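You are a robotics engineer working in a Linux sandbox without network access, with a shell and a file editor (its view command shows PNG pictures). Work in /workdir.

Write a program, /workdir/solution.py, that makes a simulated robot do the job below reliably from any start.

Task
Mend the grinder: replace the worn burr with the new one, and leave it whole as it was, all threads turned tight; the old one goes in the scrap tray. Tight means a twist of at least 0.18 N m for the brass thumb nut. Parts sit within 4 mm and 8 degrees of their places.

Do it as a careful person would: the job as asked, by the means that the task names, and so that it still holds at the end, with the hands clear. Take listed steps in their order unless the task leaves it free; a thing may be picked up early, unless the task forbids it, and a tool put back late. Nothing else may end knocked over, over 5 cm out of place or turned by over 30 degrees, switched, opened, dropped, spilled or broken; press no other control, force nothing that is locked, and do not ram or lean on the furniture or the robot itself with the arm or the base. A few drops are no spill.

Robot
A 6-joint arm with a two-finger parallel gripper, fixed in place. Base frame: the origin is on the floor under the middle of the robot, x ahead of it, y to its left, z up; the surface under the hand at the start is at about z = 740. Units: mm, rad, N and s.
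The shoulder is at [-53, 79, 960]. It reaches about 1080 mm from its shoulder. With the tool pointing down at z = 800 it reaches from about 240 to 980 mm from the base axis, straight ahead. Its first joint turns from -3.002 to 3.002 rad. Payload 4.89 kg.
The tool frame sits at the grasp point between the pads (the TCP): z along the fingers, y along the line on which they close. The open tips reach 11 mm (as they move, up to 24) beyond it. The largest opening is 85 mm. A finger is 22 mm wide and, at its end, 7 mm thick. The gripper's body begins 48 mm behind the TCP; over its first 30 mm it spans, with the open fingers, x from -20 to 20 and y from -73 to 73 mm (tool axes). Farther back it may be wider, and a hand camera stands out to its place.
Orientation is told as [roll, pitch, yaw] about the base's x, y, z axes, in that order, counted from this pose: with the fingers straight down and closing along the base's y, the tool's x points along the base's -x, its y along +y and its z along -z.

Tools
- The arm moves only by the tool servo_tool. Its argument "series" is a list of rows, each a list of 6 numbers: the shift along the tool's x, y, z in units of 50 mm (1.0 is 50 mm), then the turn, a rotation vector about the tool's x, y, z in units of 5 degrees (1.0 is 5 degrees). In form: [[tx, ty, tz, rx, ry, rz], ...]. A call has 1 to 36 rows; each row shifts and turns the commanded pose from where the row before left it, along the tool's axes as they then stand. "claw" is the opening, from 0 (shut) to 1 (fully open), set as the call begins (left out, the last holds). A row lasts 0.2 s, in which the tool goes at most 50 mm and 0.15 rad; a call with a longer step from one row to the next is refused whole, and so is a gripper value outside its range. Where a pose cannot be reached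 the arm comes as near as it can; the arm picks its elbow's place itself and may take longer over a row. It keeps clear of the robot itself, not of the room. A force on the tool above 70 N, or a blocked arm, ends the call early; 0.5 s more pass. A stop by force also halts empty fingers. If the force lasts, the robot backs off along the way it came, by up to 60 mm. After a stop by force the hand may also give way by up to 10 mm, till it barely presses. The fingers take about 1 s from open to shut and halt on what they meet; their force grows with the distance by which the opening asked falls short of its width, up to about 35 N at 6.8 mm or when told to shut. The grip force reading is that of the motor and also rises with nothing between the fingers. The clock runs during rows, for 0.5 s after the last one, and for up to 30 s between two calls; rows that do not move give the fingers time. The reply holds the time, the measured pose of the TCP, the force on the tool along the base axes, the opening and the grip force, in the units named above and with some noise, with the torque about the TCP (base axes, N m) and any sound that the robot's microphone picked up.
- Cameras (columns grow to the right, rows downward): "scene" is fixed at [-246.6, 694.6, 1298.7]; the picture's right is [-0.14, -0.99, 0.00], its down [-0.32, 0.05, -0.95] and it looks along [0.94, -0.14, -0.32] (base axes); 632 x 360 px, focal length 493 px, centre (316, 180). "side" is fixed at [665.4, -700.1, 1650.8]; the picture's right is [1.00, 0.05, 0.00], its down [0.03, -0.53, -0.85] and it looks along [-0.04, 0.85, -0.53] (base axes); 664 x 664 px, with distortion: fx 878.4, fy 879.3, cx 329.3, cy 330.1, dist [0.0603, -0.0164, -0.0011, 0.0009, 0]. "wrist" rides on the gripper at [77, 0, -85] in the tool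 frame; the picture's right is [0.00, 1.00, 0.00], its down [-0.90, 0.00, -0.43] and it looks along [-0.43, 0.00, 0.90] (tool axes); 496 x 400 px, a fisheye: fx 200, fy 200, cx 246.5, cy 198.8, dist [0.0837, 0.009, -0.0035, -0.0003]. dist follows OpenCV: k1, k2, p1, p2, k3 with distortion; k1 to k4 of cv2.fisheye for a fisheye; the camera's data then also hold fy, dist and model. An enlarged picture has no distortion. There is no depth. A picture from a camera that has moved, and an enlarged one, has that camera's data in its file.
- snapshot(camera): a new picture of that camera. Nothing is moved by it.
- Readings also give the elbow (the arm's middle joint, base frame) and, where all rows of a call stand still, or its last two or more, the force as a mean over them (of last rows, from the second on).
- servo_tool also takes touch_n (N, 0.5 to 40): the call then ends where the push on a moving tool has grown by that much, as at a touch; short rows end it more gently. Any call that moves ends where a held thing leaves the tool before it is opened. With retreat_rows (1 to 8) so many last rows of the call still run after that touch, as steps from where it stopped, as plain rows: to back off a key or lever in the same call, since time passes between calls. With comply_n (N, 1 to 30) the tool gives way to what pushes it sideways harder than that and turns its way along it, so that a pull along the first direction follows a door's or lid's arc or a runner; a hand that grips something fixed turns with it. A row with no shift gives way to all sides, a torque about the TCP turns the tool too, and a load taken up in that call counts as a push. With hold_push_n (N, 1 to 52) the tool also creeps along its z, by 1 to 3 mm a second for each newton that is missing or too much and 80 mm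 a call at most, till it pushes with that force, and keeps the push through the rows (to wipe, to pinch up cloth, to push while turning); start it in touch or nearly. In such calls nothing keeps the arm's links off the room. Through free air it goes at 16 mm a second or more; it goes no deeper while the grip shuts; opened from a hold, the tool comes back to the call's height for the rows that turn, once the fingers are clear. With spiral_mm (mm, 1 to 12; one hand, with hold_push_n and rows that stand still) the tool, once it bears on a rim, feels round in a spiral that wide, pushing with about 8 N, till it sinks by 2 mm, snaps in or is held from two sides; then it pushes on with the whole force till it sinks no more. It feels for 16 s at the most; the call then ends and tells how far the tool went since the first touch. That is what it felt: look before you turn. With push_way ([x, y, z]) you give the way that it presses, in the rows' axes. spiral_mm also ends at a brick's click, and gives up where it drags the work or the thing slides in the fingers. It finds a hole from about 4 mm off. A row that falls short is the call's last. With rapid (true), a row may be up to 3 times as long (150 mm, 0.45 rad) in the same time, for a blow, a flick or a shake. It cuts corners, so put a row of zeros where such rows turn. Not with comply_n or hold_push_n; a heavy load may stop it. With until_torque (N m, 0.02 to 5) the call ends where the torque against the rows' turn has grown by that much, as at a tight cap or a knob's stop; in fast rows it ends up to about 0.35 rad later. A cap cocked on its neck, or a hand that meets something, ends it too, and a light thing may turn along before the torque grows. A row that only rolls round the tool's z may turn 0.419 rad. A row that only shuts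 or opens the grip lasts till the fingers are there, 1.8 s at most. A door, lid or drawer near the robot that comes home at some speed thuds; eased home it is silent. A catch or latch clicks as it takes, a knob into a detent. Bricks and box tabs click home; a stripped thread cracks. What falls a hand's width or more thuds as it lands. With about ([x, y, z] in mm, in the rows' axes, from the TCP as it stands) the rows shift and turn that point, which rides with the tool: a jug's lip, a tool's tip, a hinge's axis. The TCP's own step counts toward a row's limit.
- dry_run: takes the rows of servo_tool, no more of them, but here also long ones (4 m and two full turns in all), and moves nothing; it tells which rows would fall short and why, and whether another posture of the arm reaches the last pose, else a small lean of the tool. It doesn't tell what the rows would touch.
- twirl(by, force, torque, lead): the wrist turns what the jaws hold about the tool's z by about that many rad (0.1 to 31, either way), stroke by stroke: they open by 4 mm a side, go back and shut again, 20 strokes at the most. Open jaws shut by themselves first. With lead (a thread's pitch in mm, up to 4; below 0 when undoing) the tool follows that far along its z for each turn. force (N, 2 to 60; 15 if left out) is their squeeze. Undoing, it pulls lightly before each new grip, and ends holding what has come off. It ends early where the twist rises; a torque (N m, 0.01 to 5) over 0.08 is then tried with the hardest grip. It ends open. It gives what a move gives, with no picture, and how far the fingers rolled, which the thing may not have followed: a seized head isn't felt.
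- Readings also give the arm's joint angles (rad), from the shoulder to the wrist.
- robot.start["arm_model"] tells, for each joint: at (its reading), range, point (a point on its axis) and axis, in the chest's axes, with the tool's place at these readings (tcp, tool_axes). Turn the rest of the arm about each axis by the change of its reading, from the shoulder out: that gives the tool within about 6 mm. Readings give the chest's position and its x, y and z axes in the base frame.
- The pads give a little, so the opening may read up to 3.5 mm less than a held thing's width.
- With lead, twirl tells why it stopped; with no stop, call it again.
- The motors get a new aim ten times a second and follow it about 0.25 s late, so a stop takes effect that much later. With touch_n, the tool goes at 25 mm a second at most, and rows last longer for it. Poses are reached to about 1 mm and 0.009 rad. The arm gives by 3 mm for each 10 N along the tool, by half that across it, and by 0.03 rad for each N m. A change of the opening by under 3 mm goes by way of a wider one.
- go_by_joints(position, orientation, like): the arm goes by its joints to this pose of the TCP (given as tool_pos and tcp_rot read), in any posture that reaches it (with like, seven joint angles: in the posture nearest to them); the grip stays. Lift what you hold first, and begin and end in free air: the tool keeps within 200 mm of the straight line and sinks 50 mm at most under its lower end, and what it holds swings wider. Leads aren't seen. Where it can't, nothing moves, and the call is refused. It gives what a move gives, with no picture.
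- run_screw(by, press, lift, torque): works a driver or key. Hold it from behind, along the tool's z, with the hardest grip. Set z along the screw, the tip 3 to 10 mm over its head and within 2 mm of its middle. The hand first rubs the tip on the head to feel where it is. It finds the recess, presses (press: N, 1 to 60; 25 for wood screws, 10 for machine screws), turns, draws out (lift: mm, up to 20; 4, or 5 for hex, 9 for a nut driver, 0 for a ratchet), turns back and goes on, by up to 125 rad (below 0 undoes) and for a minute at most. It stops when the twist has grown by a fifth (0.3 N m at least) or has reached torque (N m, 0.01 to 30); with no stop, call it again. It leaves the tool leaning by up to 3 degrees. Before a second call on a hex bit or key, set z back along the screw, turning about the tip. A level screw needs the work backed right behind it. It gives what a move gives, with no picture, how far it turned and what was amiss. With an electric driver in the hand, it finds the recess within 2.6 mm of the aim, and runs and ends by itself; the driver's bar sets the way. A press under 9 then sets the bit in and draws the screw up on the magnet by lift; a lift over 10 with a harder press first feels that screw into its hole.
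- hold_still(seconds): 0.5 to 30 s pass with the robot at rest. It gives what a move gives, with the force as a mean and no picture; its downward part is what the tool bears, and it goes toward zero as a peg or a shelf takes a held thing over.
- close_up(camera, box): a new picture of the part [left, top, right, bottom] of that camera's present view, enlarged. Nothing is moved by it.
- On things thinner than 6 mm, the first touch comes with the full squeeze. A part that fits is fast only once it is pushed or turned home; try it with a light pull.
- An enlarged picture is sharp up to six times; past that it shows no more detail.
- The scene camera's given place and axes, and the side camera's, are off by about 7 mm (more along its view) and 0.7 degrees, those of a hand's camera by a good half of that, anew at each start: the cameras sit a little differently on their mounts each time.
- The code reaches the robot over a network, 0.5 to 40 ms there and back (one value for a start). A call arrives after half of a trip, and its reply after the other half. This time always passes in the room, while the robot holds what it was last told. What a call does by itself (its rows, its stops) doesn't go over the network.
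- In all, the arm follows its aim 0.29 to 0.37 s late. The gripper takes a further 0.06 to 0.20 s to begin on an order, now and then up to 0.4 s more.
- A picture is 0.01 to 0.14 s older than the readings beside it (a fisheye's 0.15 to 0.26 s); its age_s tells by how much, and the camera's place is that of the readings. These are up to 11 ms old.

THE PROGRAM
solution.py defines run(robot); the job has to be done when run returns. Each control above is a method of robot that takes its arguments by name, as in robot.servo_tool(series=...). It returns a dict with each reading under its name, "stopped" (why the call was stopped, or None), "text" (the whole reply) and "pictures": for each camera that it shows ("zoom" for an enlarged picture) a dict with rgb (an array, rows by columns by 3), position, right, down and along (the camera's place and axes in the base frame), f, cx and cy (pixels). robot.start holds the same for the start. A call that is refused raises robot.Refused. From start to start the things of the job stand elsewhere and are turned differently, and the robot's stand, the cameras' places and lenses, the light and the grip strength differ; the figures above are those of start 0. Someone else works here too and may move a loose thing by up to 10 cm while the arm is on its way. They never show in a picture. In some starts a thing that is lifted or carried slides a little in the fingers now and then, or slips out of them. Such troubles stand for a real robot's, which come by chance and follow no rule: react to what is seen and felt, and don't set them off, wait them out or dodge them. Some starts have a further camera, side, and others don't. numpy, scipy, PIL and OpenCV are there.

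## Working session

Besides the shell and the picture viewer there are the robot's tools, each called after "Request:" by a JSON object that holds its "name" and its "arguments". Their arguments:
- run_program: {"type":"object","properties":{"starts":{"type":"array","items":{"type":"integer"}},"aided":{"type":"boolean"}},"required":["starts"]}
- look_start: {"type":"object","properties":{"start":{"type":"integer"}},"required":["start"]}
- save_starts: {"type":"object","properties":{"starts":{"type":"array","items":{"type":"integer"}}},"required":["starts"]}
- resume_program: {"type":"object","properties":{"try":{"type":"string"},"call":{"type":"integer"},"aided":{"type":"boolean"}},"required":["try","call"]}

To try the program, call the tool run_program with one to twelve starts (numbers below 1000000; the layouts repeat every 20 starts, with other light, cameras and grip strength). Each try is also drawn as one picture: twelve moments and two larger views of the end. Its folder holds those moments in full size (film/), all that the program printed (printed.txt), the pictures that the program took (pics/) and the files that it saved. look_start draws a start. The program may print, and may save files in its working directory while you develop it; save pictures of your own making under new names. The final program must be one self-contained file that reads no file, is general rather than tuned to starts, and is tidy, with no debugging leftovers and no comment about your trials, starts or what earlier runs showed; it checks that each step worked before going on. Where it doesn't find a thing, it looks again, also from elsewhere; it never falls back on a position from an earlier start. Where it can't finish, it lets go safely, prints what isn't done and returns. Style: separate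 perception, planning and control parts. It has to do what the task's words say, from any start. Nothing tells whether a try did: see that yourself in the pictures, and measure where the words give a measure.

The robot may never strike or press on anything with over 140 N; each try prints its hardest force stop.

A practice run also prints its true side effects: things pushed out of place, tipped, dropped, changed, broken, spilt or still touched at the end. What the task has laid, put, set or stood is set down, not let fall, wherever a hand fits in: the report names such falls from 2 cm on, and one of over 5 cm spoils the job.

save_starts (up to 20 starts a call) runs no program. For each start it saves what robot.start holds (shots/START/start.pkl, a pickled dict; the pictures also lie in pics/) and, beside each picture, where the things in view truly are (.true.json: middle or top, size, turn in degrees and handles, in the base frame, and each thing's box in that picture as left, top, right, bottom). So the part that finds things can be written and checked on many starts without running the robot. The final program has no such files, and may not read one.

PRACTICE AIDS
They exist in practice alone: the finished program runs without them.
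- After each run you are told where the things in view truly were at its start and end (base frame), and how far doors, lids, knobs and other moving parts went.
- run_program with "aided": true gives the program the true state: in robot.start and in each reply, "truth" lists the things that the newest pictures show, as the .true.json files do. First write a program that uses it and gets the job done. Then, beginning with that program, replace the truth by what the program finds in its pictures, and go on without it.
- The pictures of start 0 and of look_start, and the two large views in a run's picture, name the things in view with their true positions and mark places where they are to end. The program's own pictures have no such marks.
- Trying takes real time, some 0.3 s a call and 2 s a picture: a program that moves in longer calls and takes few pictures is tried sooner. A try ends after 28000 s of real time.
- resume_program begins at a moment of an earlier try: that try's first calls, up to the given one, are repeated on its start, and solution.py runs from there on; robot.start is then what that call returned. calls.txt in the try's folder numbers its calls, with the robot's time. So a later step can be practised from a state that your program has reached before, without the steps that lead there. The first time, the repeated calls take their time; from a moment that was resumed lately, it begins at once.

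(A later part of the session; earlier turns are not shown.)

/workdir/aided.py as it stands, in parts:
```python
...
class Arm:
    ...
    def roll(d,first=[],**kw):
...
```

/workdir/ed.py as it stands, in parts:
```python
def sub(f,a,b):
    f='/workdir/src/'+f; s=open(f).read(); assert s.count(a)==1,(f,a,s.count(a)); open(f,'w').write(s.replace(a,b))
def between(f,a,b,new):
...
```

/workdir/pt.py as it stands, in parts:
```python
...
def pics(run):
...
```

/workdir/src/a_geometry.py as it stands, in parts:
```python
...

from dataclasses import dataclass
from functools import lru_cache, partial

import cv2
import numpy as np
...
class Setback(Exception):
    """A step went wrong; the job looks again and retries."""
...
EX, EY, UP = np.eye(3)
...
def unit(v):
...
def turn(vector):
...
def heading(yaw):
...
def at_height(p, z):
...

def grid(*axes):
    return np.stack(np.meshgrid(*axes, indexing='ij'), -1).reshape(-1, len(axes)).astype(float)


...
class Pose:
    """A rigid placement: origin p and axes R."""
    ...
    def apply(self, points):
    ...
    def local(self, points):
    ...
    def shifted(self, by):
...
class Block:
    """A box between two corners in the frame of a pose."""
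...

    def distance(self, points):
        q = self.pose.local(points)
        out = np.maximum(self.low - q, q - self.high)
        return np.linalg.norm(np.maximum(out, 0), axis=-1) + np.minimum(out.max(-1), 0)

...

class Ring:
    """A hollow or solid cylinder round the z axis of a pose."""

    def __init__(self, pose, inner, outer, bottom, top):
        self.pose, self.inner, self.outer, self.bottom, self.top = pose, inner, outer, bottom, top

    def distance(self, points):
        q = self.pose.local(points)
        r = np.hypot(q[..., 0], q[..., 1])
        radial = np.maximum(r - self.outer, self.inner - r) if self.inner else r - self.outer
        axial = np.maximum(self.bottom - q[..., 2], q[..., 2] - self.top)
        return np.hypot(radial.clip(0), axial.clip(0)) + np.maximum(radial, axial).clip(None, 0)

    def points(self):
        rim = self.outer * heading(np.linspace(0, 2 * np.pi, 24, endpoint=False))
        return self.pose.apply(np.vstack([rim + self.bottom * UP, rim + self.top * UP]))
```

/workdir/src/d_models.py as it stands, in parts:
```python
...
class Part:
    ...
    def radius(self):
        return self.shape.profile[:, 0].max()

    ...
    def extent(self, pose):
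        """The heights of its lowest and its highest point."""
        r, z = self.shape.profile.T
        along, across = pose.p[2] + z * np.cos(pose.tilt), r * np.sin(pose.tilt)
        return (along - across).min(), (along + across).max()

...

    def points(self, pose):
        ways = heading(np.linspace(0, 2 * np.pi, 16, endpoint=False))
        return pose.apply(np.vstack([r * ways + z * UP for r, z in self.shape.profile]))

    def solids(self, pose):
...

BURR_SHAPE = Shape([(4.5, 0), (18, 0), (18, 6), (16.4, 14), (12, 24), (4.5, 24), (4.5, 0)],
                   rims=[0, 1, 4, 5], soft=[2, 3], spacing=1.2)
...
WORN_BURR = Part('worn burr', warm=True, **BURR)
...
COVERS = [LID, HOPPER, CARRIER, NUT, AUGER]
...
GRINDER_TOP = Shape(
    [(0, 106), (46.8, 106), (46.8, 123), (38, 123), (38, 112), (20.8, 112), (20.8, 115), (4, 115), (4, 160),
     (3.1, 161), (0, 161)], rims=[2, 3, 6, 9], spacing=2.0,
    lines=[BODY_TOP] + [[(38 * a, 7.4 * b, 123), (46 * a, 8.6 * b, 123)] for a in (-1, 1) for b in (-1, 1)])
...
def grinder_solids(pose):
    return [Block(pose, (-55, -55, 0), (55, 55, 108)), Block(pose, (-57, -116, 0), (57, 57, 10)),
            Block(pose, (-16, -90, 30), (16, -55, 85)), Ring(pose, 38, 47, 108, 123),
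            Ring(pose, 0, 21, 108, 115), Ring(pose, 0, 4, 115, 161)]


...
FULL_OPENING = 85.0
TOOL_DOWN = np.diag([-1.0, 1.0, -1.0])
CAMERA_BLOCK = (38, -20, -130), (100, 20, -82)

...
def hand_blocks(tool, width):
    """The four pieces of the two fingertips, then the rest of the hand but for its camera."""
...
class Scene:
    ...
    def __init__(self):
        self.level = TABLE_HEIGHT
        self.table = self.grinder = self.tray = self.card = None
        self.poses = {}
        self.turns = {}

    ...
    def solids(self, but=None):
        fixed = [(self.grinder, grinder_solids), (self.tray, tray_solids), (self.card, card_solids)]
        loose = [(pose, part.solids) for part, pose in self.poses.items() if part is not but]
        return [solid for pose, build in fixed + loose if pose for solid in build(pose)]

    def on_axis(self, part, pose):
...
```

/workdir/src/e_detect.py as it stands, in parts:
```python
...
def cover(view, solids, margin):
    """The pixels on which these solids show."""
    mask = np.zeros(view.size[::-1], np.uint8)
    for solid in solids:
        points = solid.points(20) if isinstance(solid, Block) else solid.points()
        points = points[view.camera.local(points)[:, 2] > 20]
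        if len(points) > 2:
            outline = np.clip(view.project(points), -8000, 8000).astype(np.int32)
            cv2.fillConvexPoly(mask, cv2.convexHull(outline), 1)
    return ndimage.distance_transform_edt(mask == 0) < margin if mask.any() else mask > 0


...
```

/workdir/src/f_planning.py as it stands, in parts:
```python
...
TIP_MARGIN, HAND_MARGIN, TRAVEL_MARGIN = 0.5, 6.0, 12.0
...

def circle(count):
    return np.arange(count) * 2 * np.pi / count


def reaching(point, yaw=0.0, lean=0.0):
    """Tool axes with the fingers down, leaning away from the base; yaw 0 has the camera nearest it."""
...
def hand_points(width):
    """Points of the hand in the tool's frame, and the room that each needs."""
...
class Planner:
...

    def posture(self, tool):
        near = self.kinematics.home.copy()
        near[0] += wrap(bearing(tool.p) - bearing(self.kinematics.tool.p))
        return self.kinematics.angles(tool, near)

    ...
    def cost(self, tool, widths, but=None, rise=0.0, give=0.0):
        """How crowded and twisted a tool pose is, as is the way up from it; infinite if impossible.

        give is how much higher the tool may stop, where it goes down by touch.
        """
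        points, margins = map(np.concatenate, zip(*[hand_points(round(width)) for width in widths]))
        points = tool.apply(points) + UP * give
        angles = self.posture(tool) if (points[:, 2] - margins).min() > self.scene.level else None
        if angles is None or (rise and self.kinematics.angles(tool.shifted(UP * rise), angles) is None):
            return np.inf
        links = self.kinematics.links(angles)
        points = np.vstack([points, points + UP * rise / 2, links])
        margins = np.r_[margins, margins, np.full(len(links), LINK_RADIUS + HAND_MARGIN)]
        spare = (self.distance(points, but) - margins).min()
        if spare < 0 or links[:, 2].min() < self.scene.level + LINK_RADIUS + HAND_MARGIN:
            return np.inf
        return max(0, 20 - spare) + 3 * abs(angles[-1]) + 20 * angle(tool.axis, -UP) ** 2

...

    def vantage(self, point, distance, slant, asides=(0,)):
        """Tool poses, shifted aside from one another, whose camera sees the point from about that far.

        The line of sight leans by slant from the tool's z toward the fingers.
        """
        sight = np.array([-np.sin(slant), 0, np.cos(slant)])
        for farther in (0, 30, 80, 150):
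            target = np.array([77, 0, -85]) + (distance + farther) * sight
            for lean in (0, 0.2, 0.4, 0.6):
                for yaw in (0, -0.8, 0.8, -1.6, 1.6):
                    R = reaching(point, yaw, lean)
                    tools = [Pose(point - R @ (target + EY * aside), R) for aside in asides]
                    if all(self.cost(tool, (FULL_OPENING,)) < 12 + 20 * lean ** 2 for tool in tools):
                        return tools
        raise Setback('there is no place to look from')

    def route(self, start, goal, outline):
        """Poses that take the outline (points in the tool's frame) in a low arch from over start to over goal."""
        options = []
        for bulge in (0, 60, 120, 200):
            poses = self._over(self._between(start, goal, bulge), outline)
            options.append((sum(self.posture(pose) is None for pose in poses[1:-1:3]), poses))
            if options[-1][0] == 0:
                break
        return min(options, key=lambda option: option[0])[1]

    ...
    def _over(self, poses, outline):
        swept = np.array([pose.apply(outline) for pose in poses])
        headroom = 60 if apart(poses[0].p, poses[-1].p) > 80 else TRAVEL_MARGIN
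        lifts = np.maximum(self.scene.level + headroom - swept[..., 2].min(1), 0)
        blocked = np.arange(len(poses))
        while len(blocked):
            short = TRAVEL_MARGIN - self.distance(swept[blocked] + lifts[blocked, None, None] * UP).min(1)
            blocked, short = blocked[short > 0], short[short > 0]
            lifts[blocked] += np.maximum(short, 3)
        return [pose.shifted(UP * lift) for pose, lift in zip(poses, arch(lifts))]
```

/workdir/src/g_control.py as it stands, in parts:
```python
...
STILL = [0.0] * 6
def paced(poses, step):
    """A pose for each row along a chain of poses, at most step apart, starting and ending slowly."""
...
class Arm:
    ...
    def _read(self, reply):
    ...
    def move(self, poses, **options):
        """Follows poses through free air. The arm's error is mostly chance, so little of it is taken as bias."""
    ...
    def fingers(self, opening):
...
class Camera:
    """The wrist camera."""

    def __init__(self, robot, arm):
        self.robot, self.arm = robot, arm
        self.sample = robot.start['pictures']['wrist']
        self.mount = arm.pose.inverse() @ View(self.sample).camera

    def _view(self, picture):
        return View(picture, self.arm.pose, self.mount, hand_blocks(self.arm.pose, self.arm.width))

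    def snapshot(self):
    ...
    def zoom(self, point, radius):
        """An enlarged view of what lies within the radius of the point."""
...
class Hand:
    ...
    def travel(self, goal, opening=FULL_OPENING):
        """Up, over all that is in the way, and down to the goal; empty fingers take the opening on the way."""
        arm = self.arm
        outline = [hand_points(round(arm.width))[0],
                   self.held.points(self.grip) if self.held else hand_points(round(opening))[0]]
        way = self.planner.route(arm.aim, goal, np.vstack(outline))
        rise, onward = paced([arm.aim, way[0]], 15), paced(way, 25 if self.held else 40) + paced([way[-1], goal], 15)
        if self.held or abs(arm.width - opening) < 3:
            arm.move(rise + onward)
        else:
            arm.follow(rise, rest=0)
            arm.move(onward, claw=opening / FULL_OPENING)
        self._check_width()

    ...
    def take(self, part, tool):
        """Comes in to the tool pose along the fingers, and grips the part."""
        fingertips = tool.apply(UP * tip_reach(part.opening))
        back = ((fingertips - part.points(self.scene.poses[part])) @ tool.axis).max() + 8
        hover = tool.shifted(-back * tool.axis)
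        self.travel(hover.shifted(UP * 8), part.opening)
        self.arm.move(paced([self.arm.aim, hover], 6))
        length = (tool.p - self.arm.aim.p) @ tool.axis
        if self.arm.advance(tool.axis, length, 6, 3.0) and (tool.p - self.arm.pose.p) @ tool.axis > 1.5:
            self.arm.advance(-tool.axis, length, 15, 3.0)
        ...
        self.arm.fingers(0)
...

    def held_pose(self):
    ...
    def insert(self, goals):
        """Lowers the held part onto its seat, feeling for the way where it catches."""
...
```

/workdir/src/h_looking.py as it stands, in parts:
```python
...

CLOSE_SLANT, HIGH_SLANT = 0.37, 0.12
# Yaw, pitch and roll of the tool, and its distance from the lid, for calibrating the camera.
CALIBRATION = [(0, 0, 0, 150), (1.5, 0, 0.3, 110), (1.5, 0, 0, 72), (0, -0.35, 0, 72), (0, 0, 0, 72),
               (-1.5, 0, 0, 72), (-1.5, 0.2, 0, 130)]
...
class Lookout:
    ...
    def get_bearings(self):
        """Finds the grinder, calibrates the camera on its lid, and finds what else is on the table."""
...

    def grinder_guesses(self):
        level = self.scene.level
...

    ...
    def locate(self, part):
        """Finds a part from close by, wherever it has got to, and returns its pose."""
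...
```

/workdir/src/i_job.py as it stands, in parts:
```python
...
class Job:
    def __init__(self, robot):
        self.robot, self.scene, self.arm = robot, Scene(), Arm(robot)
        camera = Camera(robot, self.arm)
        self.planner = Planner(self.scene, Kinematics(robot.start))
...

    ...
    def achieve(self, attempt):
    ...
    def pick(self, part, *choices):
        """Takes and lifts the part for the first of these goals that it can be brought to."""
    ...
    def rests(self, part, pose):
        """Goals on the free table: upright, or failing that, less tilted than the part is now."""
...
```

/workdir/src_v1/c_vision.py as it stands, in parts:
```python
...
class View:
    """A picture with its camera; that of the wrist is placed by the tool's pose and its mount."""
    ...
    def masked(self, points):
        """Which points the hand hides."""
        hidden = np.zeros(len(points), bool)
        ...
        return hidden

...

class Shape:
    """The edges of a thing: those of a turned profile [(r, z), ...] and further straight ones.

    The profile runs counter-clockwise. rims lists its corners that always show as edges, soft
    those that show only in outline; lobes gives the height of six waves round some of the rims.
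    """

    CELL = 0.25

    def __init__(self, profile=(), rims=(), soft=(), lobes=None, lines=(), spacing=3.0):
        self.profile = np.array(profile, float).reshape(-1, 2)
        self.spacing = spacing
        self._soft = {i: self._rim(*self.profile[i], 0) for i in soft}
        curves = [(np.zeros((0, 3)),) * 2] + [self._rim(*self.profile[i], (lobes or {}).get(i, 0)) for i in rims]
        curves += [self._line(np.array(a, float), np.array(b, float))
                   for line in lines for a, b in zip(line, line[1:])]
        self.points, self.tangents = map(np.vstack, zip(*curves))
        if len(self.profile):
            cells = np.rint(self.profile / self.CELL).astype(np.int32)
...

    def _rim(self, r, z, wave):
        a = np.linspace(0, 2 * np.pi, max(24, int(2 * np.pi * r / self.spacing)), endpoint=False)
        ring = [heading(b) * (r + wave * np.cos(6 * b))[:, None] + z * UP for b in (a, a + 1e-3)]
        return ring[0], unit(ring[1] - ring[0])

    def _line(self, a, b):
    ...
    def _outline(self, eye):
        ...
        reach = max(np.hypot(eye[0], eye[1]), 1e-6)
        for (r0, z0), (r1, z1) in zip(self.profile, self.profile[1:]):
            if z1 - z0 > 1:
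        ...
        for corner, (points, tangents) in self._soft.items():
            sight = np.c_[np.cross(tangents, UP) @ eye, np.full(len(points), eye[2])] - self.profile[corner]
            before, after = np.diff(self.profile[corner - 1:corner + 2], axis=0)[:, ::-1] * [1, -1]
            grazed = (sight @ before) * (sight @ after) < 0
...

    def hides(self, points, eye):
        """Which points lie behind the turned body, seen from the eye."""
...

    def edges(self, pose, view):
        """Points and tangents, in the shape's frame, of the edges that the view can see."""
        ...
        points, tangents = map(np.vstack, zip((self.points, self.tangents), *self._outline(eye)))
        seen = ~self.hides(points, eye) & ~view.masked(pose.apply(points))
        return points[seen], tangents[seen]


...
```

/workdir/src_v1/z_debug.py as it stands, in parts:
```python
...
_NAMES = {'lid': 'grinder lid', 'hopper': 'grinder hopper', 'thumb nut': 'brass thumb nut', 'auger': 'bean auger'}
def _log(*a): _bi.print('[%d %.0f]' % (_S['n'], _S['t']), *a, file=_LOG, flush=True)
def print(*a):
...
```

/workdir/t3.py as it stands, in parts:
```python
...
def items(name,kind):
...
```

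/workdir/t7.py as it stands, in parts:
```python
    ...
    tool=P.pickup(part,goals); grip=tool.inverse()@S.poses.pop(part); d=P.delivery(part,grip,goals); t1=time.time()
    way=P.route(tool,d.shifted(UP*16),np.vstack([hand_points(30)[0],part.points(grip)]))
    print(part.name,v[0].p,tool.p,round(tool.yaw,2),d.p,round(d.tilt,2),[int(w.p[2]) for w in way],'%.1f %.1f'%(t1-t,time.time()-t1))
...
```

```bash
cd /workdir && cp -r src src_v2 && head -12 runs/021_start7/calls.txt | cut -c1-150; sed -n 50,58p runs/021_start7/calls.txt | cut -c1-150; python3 - <<'EOF'
from pt import *
D=pics('021_start7'); print([t for t in D[69]['truth'] if 'hopper' in t['name']])
EOF
cat > /tmp/e2.py <<'EOF'
import sys; sys.path.insert(0,'/workdir')
from ed import *
between('a_geometry.py','class Ring:',None,'''class Profile:
    """A body turned round the z axis; its corners [(r, z), ...] run counter-clockwise."""

    CELL = 0.25

    def __init__(self, corners):
        self.corners = np.array(corners, float)
        self.low, self.high = np.array([0, self.corners[:, 1].min() - 30]), self.corners.max(0) + 30
        solid = np.zeros(self._cells(self.high) + 1, np.uint8)
        cv2.fillPoly(solid, [self._cells(self.corners)[:, ::-1].astype(np.int32)], 1)
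        inside = ndimage.distance_transform_edt(solid)
        self._distance = self.CELL * (ndimage.distance_transform_edt(1 - solid) - np.maximum(inside - 1, 0))

    def _cells(self, rz):
        return np.rint((rz - self.low) / self.CELL).astype(int)

    def distance(self, points):
        rz = np.stack([np.hypot(points[..., 0], points[..., 1]), points[..., 2]], -1)
        near = np.clip(rz, self.low, self.high)
        cells = self._cells(near)
        return self._distance[cells[..., 0], cells[..., 1]] + np.linalg.norm(rz - near, axis=-1)

    def points(self, spacing=1e9):
        rz = np.vstack([np.linspace(a, b, 1 + int(np.linalg.norm(b - a) / spacing), endpoint=False)
                        for a, b in zip(self.corners, np.roll(self.corners, -1, axis=0))])
        return np.vstack([r * heading(circle(max(16, int(2 * np.pi * r / spacing)))) + z * UP for r, z in rz])

    def crossed(self, points, eye):
        """Whether the body lies between each point on it and the eye."""
        depths = np.geomspace(0.6, 2.5 * np.abs(self.corners).max(), 70)
        return self.distance(points[:, None] + unit(eye - points)[:, None] * depths[:, None]).min(1) < 0


class Turned:
    """A turned body at a pose."""

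    def __init__(self, pose, profile):
        self.pose, self.profile = pose, profile

    def distance(self, points):
        return self.profile.distance(self.pose.local(points))

    def points(self, spacing=1e9):
        return self.pose.apply(self.profile.points(spacing))


''')
sub('a_geometry.py','def grid(*axes):','''def circle(count):
    return np.arange(count) * 2 * np.pi / count


def grid(*axes):''')
sub('f_planning.py','''def circle(count):
    return np.arange(count) * 2 * np.pi / count


''','')
between('c_vision.py','class Shape:','    def _rim(','''class Shape:
    """The edges of a thing: those of a turned profile, and further straight ones.

    rims lists the profile's corners that always show as edges, soft those that show only in
    outline; lobes gives the height of six waves round some of the rims.
    """

    def __init__(self, corners=(), rims=(), soft=(), lobes=None, lines=(), spacing=3.0):
        self.corners = np.array(corners, float).reshape(-1, 2)
        self.profile = Profile(corners) if corners else None
        self.spacing = spacing
        self._soft = {i: self._rim(*self.corners[i], 0) for i in soft}
        curves = [self._rim(*self.corners[i], (lobes or {}).get(i, 0)) for i in rims]
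        curves += [self._line(np.array(a, float), np.array(b, float))
                   for line in lines for a, b in zip(line, line[1:])]
        self.points, self.tangents = map(np.vstack, zip(*curves))

''')
sub('c_vision.py','''        a = np.linspace(0, 2 * np.pi, max(24, int(2 * np.pi * r / self.spacing)), endpoint=False)
''','''        a = circle(max(24, int(2 * np.pi * r / self.spacing)))
''')
sub('c_vision.py','zip(self.profile, self.profile[1:])','zip(self.corners, self.corners[1:])')
sub('c_vision.py','- self.profile[corner]\n','- self.corners[corner]\n')
sub('c_vision.py','np.diff(self.profile[corner - 1','np.diff(self.corners[corner - 1')
between('c_vision.py','    def hides(','    def edges(','')
sub('c_vision.py','''        seen = ~self.hides(points, eye) & ~view.masked(pose.apply(points))
''','''        seen = ~view.masked(pose.apply(points))
        if self.profile:
            seen &= ~self.profile.crossed(points, eye)
''')
sub('c_vision.py','"""Which points the hand hides."""','"""Which points lie behind one of the screens, such as the hand."""')
s=open('/workdir/src/d_models.py').read().replace('self.shape.profile[','self.shape.corners[').replace('self.shape.profile.T','self.shape.corners.T'); open('/workdir/src/d_models.py','w').write(s)
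between('d_models.py','    def points(self, pose):','BURR_SHAPE','''    def solid(self, pose):
        return Turned(pose, self.shape.profile)


''')
sub('d_models.py','''            Block(pose, (-16, -90, 30), (16, -55, 85)), Ring(pose, 38, 47, 108, 123),
            Ring(pose, 0, 21, 108, 115), Ring(pose, 0, 4, 115, 161)]''','''            Block(pose, (-16, -90, 30), (16, -55, 85)), Turned(pose, GRINDER_TOP.profile)]''')
sub('d_models.py','''        loose = [(pose, part.solids) for part, pose in self.poses.items() if part is not but]
        return [solid for pose, build in fixed + loose if pose for solid in build(pose)]
''','''        return [solid for pose, build in fixed if pose for solid in build(pose)] \\
            + [part.solid(pose) for part, pose in self.poses.items() if part is not but]

    def distance(self, points, but=None):
        """From each point to the nearest thing that stands on the table."""
        nearest = np.full(points.shape[:-1], 1e3)
        for solid in self.solids(but):
            nearest = np.minimum(nearest, solid.distance(points))
        return nearest

    def screens(self):
        """What hides parts that lie behind it."""
        return [Block(self.grinder, (-52, -52, 0), (52, 52, 102))] if self.grinder else []

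    @property
    def berth(self):
        """The further room that the hand keeps from everything, since a missing part may lie on it."""
        return 2 * self.missing.radius if self.missing else 0.0
''')
sub('d_models.py','self.table = self.grinder = self.tray = self.card = None','self.table = self.grinder = self.tray = self.card = self.missing = None')
sub('e_detect.py','solid.points(20) if isinstance(solid, Block) else solid.points()','solid.points(20)')
between('f_planning.py','    def distance(','    def posture','')
s=open('/workdir/src/f_planning.py').read().replace('self.distance(','self.scene.distance('); open('/workdir/src/f_planning.py','w').write(s)
sub('f_planning.py','''        points = tool.apply(points) + UP * give
''','''        points, margins = tool.apply(points) + UP * give, margins + self.scene.berth
''')
between('f_planning.py','    def vantage(','    def route(','''    def vantage(self, point, distance, slant, asides=(0,), yaws=(0, -0.8, 0.8, -1.6, 1.6)):
        """Tool poses, shifted aside from one another, whose camera sees the point from about that far.

        The line of sight leans by slant from the tool's z toward the fingers.
        """
        sight = np.array([-np.sin(slant), 0, np.cos(slant)])
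        for farther, lean, yaw in product((0, 30, 80, 150, 230), (0, 0.2, 0.4, 0.6), yaws):
            R, target = reaching(point, yaw, lean), CAMERA_PLACE + (distance + farther) * sight
            tools = [Pose(point - R @ (target + EY * aside), R) for aside in asides]
            if all(self.sees(tool, point) and self.cost(tool, (FULL_OPENING,)) < 16 + 20 * lean ** 2 for tool in tools):
                return tools
        raise Setback('there is no place to look from')

    def sees(self, tool, point):
        return not any(block.crossed(point, tool.apply(CAMERA_PLACE)) for block in self.scene.screens())

''')
sub('a_geometry.py','from functools import lru_cache, partial\n','from functools import lru_cache, partial\nfrom itertools import product\n')
sub('d_models.py','CAMERA_BLOCK = ','CAMERA_PLACE = np.array([77.0, 0, -85])\nCAMERA_BLOCK = ')
sub('f_planning.py','''        lifts = np.maximum(self.scene.level + headroom - swept[..., 2].min(1), 0)
''','''        lifts = np.maximum(self.scene.level + max(headroom, self.scene.berth) - swept[..., 2].min(1), 0)
''')
sub('f_planning.py','short = TRAVEL_MARGIN - self.scene.distance(swept[blocked] + lifts[blocked, None, None] * UP).min(1)','''room = self.scene.distance(swept[blocked] + lifts[blocked, None, None] * UP).min(1)
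            short = TRAVEL_MARGIN + self.scene.berth - room''')
sub('g_control.py','self.held.points(self.grip) if','self.held.solid(self.grip).points(12) if')
sub('g_control.py','part.points(self.scene.poses[part])','part.solid(self.scene.poses[part]).points()')
sub('g_control.py','''    def __init__(self, robot, arm):
        self.robot, self.arm = robot, arm
''','''    def __init__(self, robot, arm, scene):
        self.robot, self.arm, self.scene = robot, arm, scene
''')
sub('g_control.py','''        return View(picture, self.arm.pose, self.mount, hand_blocks(self.arm.pose, self.arm.width))
''','''        tool = self.arm.pose
        return View(picture, tool, self.mount, hand_blocks(tool, self.arm.width) + self.scene.screens())
''')
sub('i_job.py','Camera(robot, self.arm)','Camera(robot, self.arm, self.scene)')
sub('h_looking.py','''    def grinder_guesses(self):''','''    def orbit(self, point, radius, distance):
        """Enlarged views of a point from all round, as far as the arm gets there."""
        views = []
        for yaw in sorted(ORBIT, key=lambda yaw: yaw * -self.hand.arm.roll):
            with suppress(Setback):
                self.hand.travel(self.planner.vantage(point, distance, CLOSE_SLANT, yaws=[yaw])[0])
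                views.append(self.camera.zoom(point, radius))
        return views

    def grinder_guesses(self):''')
sub('h_looking.py','CLOSE_SLANT, HIGH_SLANT = 0.37, 0.12\n','CLOSE_SLANT, HIGH_SLANT = 0.37, 0.12\nORBIT = (-2.2, -0.75, 0.75, 2.2)\n')
sub('h_looking.py','sorted(ORBIT, key=lambda yaw: yaw * -self.hand.arm.roll)','ORBIT')
sub('a_geometry.py','from dataclasses import dataclass\n','from contextlib import suppress\nfrom dataclasses import dataclass\n')
EOF
python3 /tmp/e2.py && cat > /tmp/exp.py <<'EOF'

def _main(robot):
    """collect orbit views of dropped parts"""
    job = Job(robot); S = job.scene; L = job.lookout; H = job.hand
    L.get_bearings(); samples = []
    rng = np.random.default_rng(int(abs(H.camera.mount.p[0]) * 1e5))
    first = rng.choice([0, 1, 2, 2, 3, 3])
    for k, part in enumerate([*COVERS, WORN_BURR]):
        if k < first:
            job.achieve(partial(job.attempt, part, job.is_parked, job.park)); continue
        pose = L.locate(part)
        if not job.pick(part, *job.rests(part, pose)): break
        r = rng.uniform(5, 55 + 0.8 * part.radius); way = rng.uniform(0, 6.28)
        start = job.arm.aim
        out = start.shifted(heading(way) * 150)
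        outline = np.vstack([hand_points(30)[0], part.solid(H.grip).points(12)])
        z = job.planner.route(start, out, outline)[0].p[2] + rng.uniform(0, 8)
        top = Pose(at_height(start.p, z), start.R)
        job.arm.move(paced([start, top], 15) + paced([top, top.shifted(heading(way) * r)], 15))
        hp = H.held_pose(); _log('DROP', part.name, S.grinder.local(hp.p))
        job.arm._read(robot.servo_tool(series=[STILL] * 5, claw=min(85, job.arm.width + 16) / 85))
        H.held = None; S.missing = part
        n0 = _S['n']
        L.orbit(S.grinder.apply((0, -20, 90)), 140 + 0.6 * part.radius, 360)
        t = _S['truth'].get(_NAMES.get(part.name, part.name))
        if t is None or t['n'] <= n0:
            robot.snapshot(camera='scene'); t = _S['truth'].get(_NAMES.get(part.name, part.name))
        c = np.array(t['centre'], float); n1 = _S['n']
        L.orbit(c, 1.5 * part.radius + 15, 200)
        t = _S['truth'].get(_NAMES.get(part.name, part.name)); c = np.array(t['centre'], float)
        samples.append(dict(part=part.name, n0=n0, n1=n1, n2=_S['n'], truth=t))
        _bi.print(part.name, 'r %.0f' % r, S.grinder.local(c).round(), 'tilt', t['tilt'])
        _pk.dump(samples, open('samples.pkl', 'wb'))
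        S.missing = None
        if c[2] > S.level + 100: break
        R = turn(EX * np.radians(t['tilt'])); S.poses[part] = Pose(c - R @ UP * part.height / 2, R)
EOF
./build.sh src/z_debug.py /tmp/exp.py && sed -i 's/part.points(grip)/part.solid(grip).points(12)/' t7.py && python3 t7.py | head -12
```

```text
1 0.1 s snapshot
2 3.0 s servo_tool
3 3.0 s snapshot
4 10.8 s servo_tool
5 10.8 s close_up
6 15.0 s servo_tool
7 15.0 s close_up
8 19.2 s servo_tool
9 19.2 s close_up
10 21.5 s servo_tool
11 21.6 s close_up
12 25.8 s servo_tool
50 129.2 s servo_tool
51 130.7 s servo_tool
52 134.1 s servo_tool
53 136.6 s servo_tool
54 138.2 s servo_tool
55 139.2 s servo_tool
56 141.6 s servo_tool
57 141.6 s close_up
58 143.7 s servo_tool
[{'name': 'hopper gasket', 'centre': [619.0, 527.0, 874.0], 'size': [56.0, 55.0, 11.0], 'yaw': -45.0, 'tilt': 0, 'foot_top_z': [869.0, 880.0]}, {'name': 'grinder hopper', 'centre': [748.0, 529.0, 781.0], 'size': [100.0, 98.0, 85.0], 'yaw': 143.0, 'tilt': 68, 'foot_top_z': [700.0, 861.0]}]
1841 solution.py
[ 0.45  0.7   0.97  1.68  1.57 -0.13] 0.0053005218505859375
lid [ 685.62  489.74 1044.79] [689.   456.   994.96] -2.62 [660.72 201.44 776.96] 3.14 [1013, 1016, 1016, 1016, 1016, 1016, 1016, 1016, 1016, 1016, 1016, 1005, 993, 982, 971, 960, 949, 937, 926, 915, 904, 892, 881, 870, 859, 848, 836] 1.0 0.5
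hopper [ 677.1   484.1  1021.63] [701.48 409.44 971.2 ] -2.88 [660.72 153.24 831.2 ] 3.14 [1007, 1008, 1010, 1011, 1008, 1005, 999, 994, 988, 983, 978, 972, 967, 961, 956, 950, 945, 940, 934, 929, 923, 918, 912, 907, 902, 896, 891] 1.0 0.3
ring carrier [685.09 489.39 948.93] [689.   456.   903.81] -2.62 [660.72 201.44 786.81] 3.14 [967, 966, 966, 965, 965, 964, 960, 954, 949, 943, 937, 932, 926, 920, 915, 909, 903, 897, 892, 886, 880, 875, 869, 863, 858, 852, 846] 0.9 0.4
thumb nut [690.92 493.24 954.91] [689.   456.   918.71] -2.62 [660.72 201.44 767.71] 3.14 [943, 941, 940, 938, 933, 928, 924, 919, 914, 909, 904, 899, 895, 890, 885, 880, 875, 871, 866, 861, 856, 851, 846, 842, 837, 832, 827] 0.9 0.2
auger [691.63 493.72 939.2 ] [689.   456.   905.04] -2.88 [660.72 201.44 766.04] 3.14 [941, 940, 939, 936, 931, 926, 922, 917, 912, 907, 902, 898, 893, 888, 883, 878, 874, 869, 864, 859, 854, 850, 845, 840, 835, 830, 826] 0.5 0.2
worn burr [689.19 492.1  928.75] [689.   456.   879.98] -2.62 [918.94 283.62 768.98] 3.14 [940, 939, 939, 938, 934, 930, 925, 921, 916, 912, 908, 903, 899, 895, 890, 886, 881, 877, 873, 868, 864, 860, 855, 851, 846, 842, 838, 833, 829, 824] 1.7 0.2
[908.44 275.23 874.05] 897
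114 0 0 (30, 55, 29, 0, array([ 2.78,  1.05, -1.46]), array([1.5 , 1.08, 0.39])) 1.2
114 1 0 (35, 50, 29, 4, array([1.93, 1.18, 0.63]), array([ 4.22,  1.35, -0.19])) 1.4
114 2 0 (35, 50, 29, 4, array([ 1.66,  1.61, -0.05]), array([ 4.22,  1.35, -0.19])) 1.0
114 3 0 (35, 50, 29, 4, array([ 1.96,  2.03, -0.78]), array([ 4.22,  1.35, -0.19])) 1.2
```

Request:
{"name": "run_program", "arguments": {"starts": [0,2,3,4,6,8,9,11,13,14,15,18], "aided": true}}

```text
start 0: the program ran to its end; ended at 304 s after 100 calls; force stops 0; side effects: none; picture: runs/022_start0/film.png
truly, at the start (base frame, mm): new burr middle [573.0, 485.0, 752.0], turned -158.0 degrees; ring carrier middle [689.0, 456.0, 874.0], turned -45.0 degrees; hopper gasket middle [689.0, 456.0, 874.0], turned -45.0 degrees; grinder hopper middle [689.0, 456.0, 922.0], turned -45.0 degrees; grinder lid middle [689.0, 456.0, 972.0], turned -45.0 degrees; scrap tray top [944.0, 286.0, 744.0], turned -45.0 degrees
truly, at the end (base frame, mm): new burr middle [573.0, 485.0, 752.0], turned -158.0 degrees; bean auger middle [689.0, 456.0, 885.0], turned -45.0 degrees; ring carrier middle [685.0, 335.0, 759.0], turned -147.0 degrees; hopper gasket middle [685.0, 335.0, 755.0], turned -157.0 degrees; grinder hopper middle [806.0, 370.0, 782.0], turned 138.0 degrees; grinder lid middle [749.0, 255.0, 754.0], turned -76.0 degrees; brass thumb nut middle [689.0, 456.0, 901.0], turned 113.0 degrees; worn burr middle [689.0, 456.0, 867.0], turned -45.0 degrees; scrap tray top [944.0, 286.0, 744.0], turned -45.0 degrees; coffee grinder middle [669.0, 435.0, 821.0], turned -45.0 degrees; scrap tray middle [944.0, 286.0, 754.0], turned -45.0 degrees; grinder leaflet middle [703.0, 850.0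, 873.0], turned -48.0 degrees
hopper r 9 [134.  14.  43.] tilt 180
ring carrier r 70 [ 81. -90.  21.] tilt 172

start 2: the program ran to its end; ended at 219 s after 92 calls; force stops 0; side effects: none; picture: runs/022_start2/film.png
truly, at the start (base frame, mm): new burr middle [770.0, 105.0, 752.0], turned 81.0 degrees; ring carrier middle [660.0, -15.0, 874.0], turned -90.0 degrees; hopper gasket middle [660.0, -15.0, 874.0], turned -90.0 degrees; grinder hopper middle [660.0, -15.0, 922.0], turned -90.0 degrees; grinder lid middle [660.0, -15.0, 972.0], turned -90.0 degrees; scrap tray top [720.0, -315.0, 744.0], turned -90.0 degrees
truly, at the end (base frame, mm): new burr middle [770.0, 105.0, 752.0], turned 81.0 degrees; bean auger middle [660.0, -15.0, 885.0], turned -90.0 degrees; ring carrier middle [706.0, -32.0, 887.0], turned -94.0 degrees; hopper gasket middle [706.0, -32.0, 887.0], turned -95.0 degrees; grinder hopper middle [524.0, 216.0, 782.0], turned 173.0 degrees; grinder lid middle [653.0, 193.0, 754.0], turned -68.0 degrees; brass thumb nut middle [660.0, -15.0, 898.0], turned -90.0 degrees; worn burr middle [660.0, -15.0, 867.0], turned -90.0 degrees; scrap tray top [720.0, -315.0, 744.0], turned -90.0 degrees; coffee grinder middle [631.0, -15.0, 821.0], turned -90.0 degrees; grinder leaflet middle [952.0, 176.0, 873.0], turned -94.0 degrees; scrap tray middle [720.0, -315.0, 754.0], turned -90.0 degrees
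hopper r 42 [-232. -135.   42.] tilt 68
ring carrier r 39 [ 17.  46. 147.] tilt 49

start 3: the program ran to its end; ended at 293 s after 98 calls; force stops 0; side effects: none; picture: runs/022_start3/film.png
truly, at the start (base frame, mm): new burr middle [594.0, 451.0, 752.0], turned 86.0 degrees; ring carrier middle [654.0, 350.0, 874.0], turned -45.0 degrees; hopper gasket middle [654.0, 350.0, 874.0], turned -45.0 degrees; grinder hopper middle [654.0, 350.0, 922.0], turned -45.0 degrees; grinder lid middle [654.0, 350.0, 972.0], turned -45.0 degrees; scrap tray top [909.0, 180.0, 744.0], turned -45.0 degrees
truly, at the end (base frame, mm): new burr middle [594.0, 451.0, 752.0], turned 86.0 degrees; bean auger middle [654.0, 350.0, 885.0], turned -45.0 degrees; ring carrier middle [494.0, 190.0, 757.0], turned -60.0 degrees; hopper gasket middle [494.0, 190.0, 757.0], turned -60.0 degrees; grinder hopper middle [713.0, 150.0, 782.0], turned -58.0 degrees; grinder lid middle [434.0, 370.0, 754.0], turned -31.0 degrees; brass thumb nut middle [654.0, 350.0, 901.0], turned 98.0 degrees; worn burr middle [654.0, 350.0, 867.0], turned -45.0 degrees; scrap tray top [909.0, 180.0, 744.0], turned -45.0 degrees; coffee grinder middle [633.0, 329.0, 821.0], turned -45.0 degrees; grinder leaflet middle [617.0, 681.0, 873.0], turned -42.0 degrees; scrap tray middle [909.0, 180.0, 754.0], turned -45.0 degrees

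start 4: the program ran to its end; ended at 197 s after 86 calls; force stops 0; side effects: none; picture: runs/022_start4/film.png
truly, at the start (base frame, mm): new burr middle [472.0, 385.0, 752.0], turned -171.0 degrees; ring carrier middle [654.0, 421.0, 874.0], turned -45.0 degrees; hopper gasket middle [654.0, 421.0, 874.0], turned -45.0 degrees; grinder hopper middle [654.0, 421.0, 922.0], turned -45.0 degrees; grinder lid middle [654.0, 421.0, 972.0], turned -45.0 degrees; scrap tray top [909.0, 251.0, 744.0], turned -45.0 degrees
truly, at the end (base frame, mm): new burr middle [472.0, 385.0, 752.0], turned -171.0 degrees; bean auger middle [654.0, 421.0, 885.0], turned -45.0 degrees; ring carrier middle [676.0, 450.0, 901.0], turned -44.0 degrees; hopper gasket middle [676.0, 450.0, 901.0], turned -43.0 degrees; grinder hopper middle [694.0, 200.0, 782.0], turned -60.0 degrees; grinder lid middle [514.0, 562.0, 754.0], turned -46.0 degrees; brass thumb nut middle [654.0, 421.0, 898.0], turned -45.0 degrees; worn burr middle [654.0, 421.0, 867.0], turned -45.0 degrees; scrap tray top [909.0, 251.0, 744.0], turned -45.0 degrees; coffee grinder middle [633.0, 400.0, 821.0], turned -45.0 degrees; scrap tray middle [909.0, 251.0, 754.0], turned -45.0 degrees
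ring carrier r 26 [ -5.  36. 161.] tilt 50

start 6: the program ran to its end; ended at 219 s after 88 calls; force stops 0; side effects: none; picture: runs/022_start6/film.png
truly, at the start (base frame, mm): new burr middle [522.0, 527.0, 752.0], turned -90.0 degrees; ring carrier middle [619.0, 456.0, 874.0], turned -45.0 degrees; hopper gasket middle [619.0, 456.0, 874.0], turned -45.0 degrees; grinder hopper middle [619.0, 456.0, 922.0], turned -45.0 degrees; grinder lid middle [619.0, 456.0, 972.0], turned -45.0 degrees; scrap tray top [873.0, 287.0, 744.0], turned -45.0 degrees
truly, at the end (base frame, mm): new burr middle [522.0, 527.0, 752.0], turned -90.0 degrees; bean auger middle [619.0, 456.0, 885.0], turned -45.0 degrees; ring carrier middle [620.0, 450.0, 901.0], turned -38.0 degrees; hopper gasket middle [621.0, 450.0, 901.0], turned -38.0 degrees; grinder hopper middle [459.0, 276.0, 782.0], turned -76.0 degrees; grinder lid middle [678.0, 256.0, 754.0], turned -75.0 degrees; brass thumb nut middle [619.0, 456.0, 898.0], turned -45.0 degrees; worn burr middle [619.0, 456.0, 867.0], turned -45.0 degrees; scrap tray top [873.0, 287.0, 744.0], turned -45.0 degrees; coffee grinder middle [598.0, 435.0, 821.0], turned -45.0 degrees; scrap tray middle [873.0, 287.0, 754.0], turned -45.0 degrees; grinder leaflet middle [546.0, 828.0, 873.0], turned -63.0 degrees
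ring carrier r 6 [  5.  -3. 162.] tilt 35

start 8: the program ran to its end; ended at 310 s after 104 calls; force stops 0; side effects: none; picture: runs/022_start8/film.png
truly, at the start (base frame, mm): new burr middle [516.0, 215.0, 752.0], turned 1.0 degrees; ring carrier middle [654.0, 350.0, 874.0], turned -45.0 degrees; hopper gasket middle [654.0, 350.0, 874.0], turned -45.0 degrees; grinder hopper middle [654.0, 350.0, 922.0], turned -45.0 degrees; grinder lid middle [654.0, 350.0, 972.0], turned -45.0 degrees; scrap tray top [909.0, 180.0, 744.0], turned -45.0 degrees
truly, at the end (base frame, mm): new burr middle [447.0, 258.0, 752.0], turned -5.0 degrees; bean auger middle [654.0, 350.0, 885.0], turned -45.0 degrees; ring carrier middle [534.0, 110.0, 757.0], turned -60.0 degrees; hopper gasket middle [534.0, 110.0, 757.0], turned -60.0 degrees; grinder hopper middle [693.0, 130.0, 782.0], turned -61.0 degrees; grinder lid middle [533.0, 489.0, 754.0], turned -31.0 degrees; brass thumb nut middle [654.0, 350.0, 901.0], turned 99.0 degrees; worn burr middle [654.0, 350.0, 867.0], turned -45.0 degrees; scrap tray top [909.0, 180.0, 744.0], turned -45.0 degrees; coffee grinder middle [633.0, 329.0, 821.0], turned -45.0 degrees; scrap tray middle [909.0, 180.0, 754.0], turned -45.0 degrees; grinder leaflet middle [616.0, 731.0, 873.0], turned -34.0 degrees

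start 9: the program ran to its end; ended at 125 s after 50 calls; force stops 0; side effects: none; picture: runs/022_start9/film.png
truly, at the start (base frame, mm): new burr middle [331.0, 313.0, 752.0], turned 107.0 degrees; ring carrier middle [548.0, 456.0, 874.0], turned -45.0 degrees; hopper gasket middle [548.0, 456.0, 874.0], turned -45.0 degrees; grinder hopper middle [548.0, 456.0, 922.0], turned -45.0 degrees; grinder lid middle [548.0, 456.0, 972.0], turned -45.0 degrees; scrap tray top [803.0, 287.0, 744.0], turned -45.0 degrees
truly, at the end (base frame, mm): new burr middle [331.0, 313.0, 752.0], turned 107.0 degrees; ring carrier middle [548.0, 456.0, 874.0], turned -45.0 degrees; hopper gasket middle [548.0, 456.0, 874.0], turned -45.0 degrees; grinder hopper middle [548.0, 456.0, 922.0], turned -45.0 degrees; grinder lid middle [552.0, 436.0, 979.0], turned -46.0 degrees; scrap tray top [803.0, 287.0, 744.0], turned -45.0 degrees; coffee grinder middle [527.0, 435.0, 821.0], turned -45.0 degrees
lid r 20 [ 17. -11. 239.] tilt 0

start 11: the program ran to its end; ended at 200 s after 88 calls; force stops 0; side effects: none; picture: runs/022_start11/film.png
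truly, at the start (base frame, mm): new burr middle [302.0, 560.0, 752.0], turned 135.0 degrees; ring carrier middle [583.0, 491.0, 874.0], turned -45.0 degrees; hopper gasket middle [583.0, 491.0, 874.0], turned -45.0 degrees; grinder hopper middle [583.0, 491.0, 922.0], turned -45.0 degrees; grinder lid middle [583.0, 491.0, 972.0], turned -45.0 degrees; scrap tray top [838.0, 322.0, 744.0], turned -45.0 degrees
truly, at the end (base frame, mm): new burr middle [302.0, 560.0, 752.0], turned 135.0 degrees; bean auger middle [583.0, 491.0, 885.0], turned -45.0 degrees; ring carrier middle [584.0, 502.0, 900.0], turned -40.0 degrees; hopper gasket middle [584.0, 503.0, 900.0], turned -40.0 degrees; grinder hopper middle [403.0, 331.0, 782.0], turned -45.0 degrees; grinder lid middle [643.0, 291.0, 754.0], turned -74.0 degrees; brass thumb nut middle [583.0, 491.0, 898.0], turned -45.0 degrees; worn burr middle [583.0, 491.0, 867.0], turned -45.0 degrees; scrap tray top [838.0, 322.0, 744.0], turned -45.0 degrees; coffee grinder middle [563.0, 471.0, 821.0], turned -45.0 degrees; scrap tray middle [838.0, 322.0, 754.0], turned -45.0 degrees; grinder leaflet middle [423.0, 849.0, 873.0], turned -36.0 degrees
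ring carrier r 10 [ -7.   8. 161.] tilt 43

start 13: the program ran to its end; ended at 313 s after 102 calls; force stops 0; side effects: none; picture: runs/022_start13/film.png
truly, at the start (base frame, mm): new burr middle [742.0, 546.0, 752.0], turned 80.0 degrees; ring carrier middle [654.0, 421.0, 874.0], turned -45.0 degrees; hopper gasket middle [654.0, 421.0, 874.0], turned -45.0 degrees; grinder hopper middle [654.0, 421.0, 922.0], turned -45.0 degrees; grinder lid middle [654.0, 421.0, 972.0], turned -45.0 degrees; scrap tray top [909.0, 251.0, 744.0], turned -45.0 degrees; coffee grinder middle [633.0, 400.0, 821.0], turned -45.0 degrees
truly, at the end (base frame, mm): new burr middle [742.0, 546.0, 752.0], turned 80.0 degrees; bean auger middle [654.0, 421.0, 885.0], turned -45.0 degrees; ring carrier middle [769.0, 273.0, 757.0], turned -160.0 degrees; hopper gasket middle [756.0, 340.0, 745.0], turned 108.0 degrees; grinder hopper middle [694.0, 200.0, 782.0], turned -61.0 degrees; grinder lid middle [514.0, 541.0, 754.0], turned -46.0 degrees; brass thumb nut middle [654.0, 421.0, 901.0], turned 112.0 degrees; worn burr middle [654.0, 421.0, 867.0], turned -45.0 degrees; scrap tray top [943.0, 234.0, 744.0], turned -30.0 degrees; coffee grinder middle [633.0, 400.0, 821.0], turned -45.0 degrees; scrap tray middle [943.0, 234.0, 754.0], turned -30.0 degrees; grinder leaflet middle [595.0, 855.0, 873.0], turned -56.0 degrees
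ring carrier r 67 [185. -25.  17.] tilt 180

start 14: the program ran to its end; ended at 289 s after 100 calls; force stops 0; side effects: none; picture: runs/022_start14/film.png
truly, at the start (base frame, mm): new burr middle [556.0, -47.0, 752.0], turned -91.0 degrees; ring carrier middle [660.0, -165.0, 874.0], turned -90.0 degrees; hopper gasket middle [660.0, -165.0, 874.0], turned -90.0 degrees; grinder hopper middle [660.0, -165.0, 922.0], turned -90.0 degrees; grinder lid middle [660.0, -165.0, 972.0], turned -90.0 degrees; scrap tray top [720.0, -465.0, 744.0], turned -90.0 degrees
truly, at the end (base frame, mm): new burr middle [556.0, -47.0, 752.0], turned -91.0 degrees; bean auger middle [660.0, -165.0, 885.0], turned -90.0 degrees; ring carrier middle [682.0, 13.0, 764.0], turned 60.0 degrees; hopper gasket middle [683.0, 13.0, 745.0], turned 72.0 degrees; grinder hopper middle [840.0, -125.0, 782.0], turned -89.0 degrees; grinder lid middle [539.0, -345.0, 754.0], turned -120.0 degrees; brass thumb nut middle [660.0, -165.0, 901.0], turned 53.0 degrees; worn burr middle [660.0, -165.0, 867.0], turned -90.0 degrees; scrap tray top [720.0, -465.0, 744.0], turned -90.0 degrees; coffee grinder middle [630.0, -165.0, 821.0], turned -90.0 degrees; scrap tray middle [720.0, -465.0, 754.0], turned -90.0 degrees; grinder leaflet middle [870.0, 215.0, 873.0], turned -96.0 degrees
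ring carrier r 81 [-178.   23.   24.] tilt 156

start 15: the program ran to its end; ended at 46 s after 23 calls; force stops 0; side effects: none; picture: runs/022_start15/film.png
truly, at the start (base frame, mm): new burr middle [449.0, 296.0, 752.0], turned -35.0 degrees; ring carrier middle [619.0, 385.0, 874.0], turned -45.0 degrees; hopper gasket middle [619.0, 385.0, 874.0], turned -45.0 degrees; grinder hopper middle [619.0, 385.0, 922.0], turned -45.0 degrees; grinder lid middle [619.0, 385.0, 972.0], turned -45.0 degrees; scrap tray top [873.0, 216.0, 744.0], turned -45.0 degrees
truly, at the end (base frame, mm): new burr middle [449.0, 296.0, 752.0], turned -35.0 degrees; ring carrier middle [619.0, 385.0, 874.0], turned -45.0 degrees; hopper gasket middle [619.0, 385.0, 874.0], turned -45.0 degrees; grinder hopper middle [619.0, 385.0, 922.0], turned -45.0 degrees; grinder lid middle [619.0, 385.0, 972.0], turned -45.0 degrees; scrap tray top [873.0, 216.0, 744.0], turned -45.0 degrees; grinder leaflet middle [467.0, 767.0, 873.0], turned -55.0 degrees
CRASH ^^^^^^^^^^^^^^^^^^^^^^^^^^^^^^^^^^^
  File "solution.py", line 288, in nearest_edges
    t = cv2.remap(tensor, probe[..., 0], probe[..., 1], cv2.INTER_CUBIC)
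cv2.error: OpenCV(4.12.0) /io/opencv/modules/imgproc/src/imgwarp.cpp:1703: error: (-215:Assertion failed) !_map1.empty() in function 'remap'

start 18: the program ran to its end; ended at 160 s after 64 calls; force stops 0; side effects: none; picture: runs/022_start18/film.png
truly, at the start (base frame, mm): new burr middle [625.0, 288.0, 752.0], turned -140.0 degrees; ring carrier middle [660.0, -15.0, 874.0], turned -90.0 degrees; hopper gasket middle [660.0, -15.0, 874.0], turned -90.0 degrees; grinder hopper middle [660.0, -15.0, 922.0], turned -90.0 degrees; grinder lid middle [660.0, -15.0, 972.0], turned -90.0 degrees; scrap tray top [720.0, -315.0, 744.0], turned -90.0 degrees; coffee grinder middle [631.0, -15.0, 821.0], turned -90.0 degrees
truly, at the end (base frame, mm): new burr middle [625.0, 288.0, 752.0], turned -140.0 degrees; bean auger middle [660.0, -15.0, 885.0], turned -90.0 degrees; ring carrier middle [659.0, -15.0, 874.0], turned -90.0 degrees; hopper gasket middle [658.0, -14.0, 874.0], turned -90.0 degrees; grinder hopper middle [766.0, -44.0, 788.0], turned -122.0 degrees; grinder lid middle [840.0, -95.0, 756.0], turned -106.0 degrees; brass thumb nut middle [660.0, -15.0, 898.0], turned -90.0 degrees; scrap tray top [720.0, -315.0, 744.0], turned -90.0 degrees; coffee grinder middle [630.0, -15.0, 821.0], turned -90.0 degrees; scrap tray middle [720.0, -315.0, 754.0], turned -90.0 degrees
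[39] Trying again: the arm fell short of its pose.
CRASH ", line 1817, in _main
    if not job.pick(part, *job.rests(part, pose)): break
           ~~~~~~~~^^^^^^^^^^^^^^^^^^^^^^^^^^^^^^
  File "solution.py", line 1625, in pick
    raise Setback(f'there is no clear way to take the {part.name}')
<run_path>.Setback: there is no clear way to take the hopper
```

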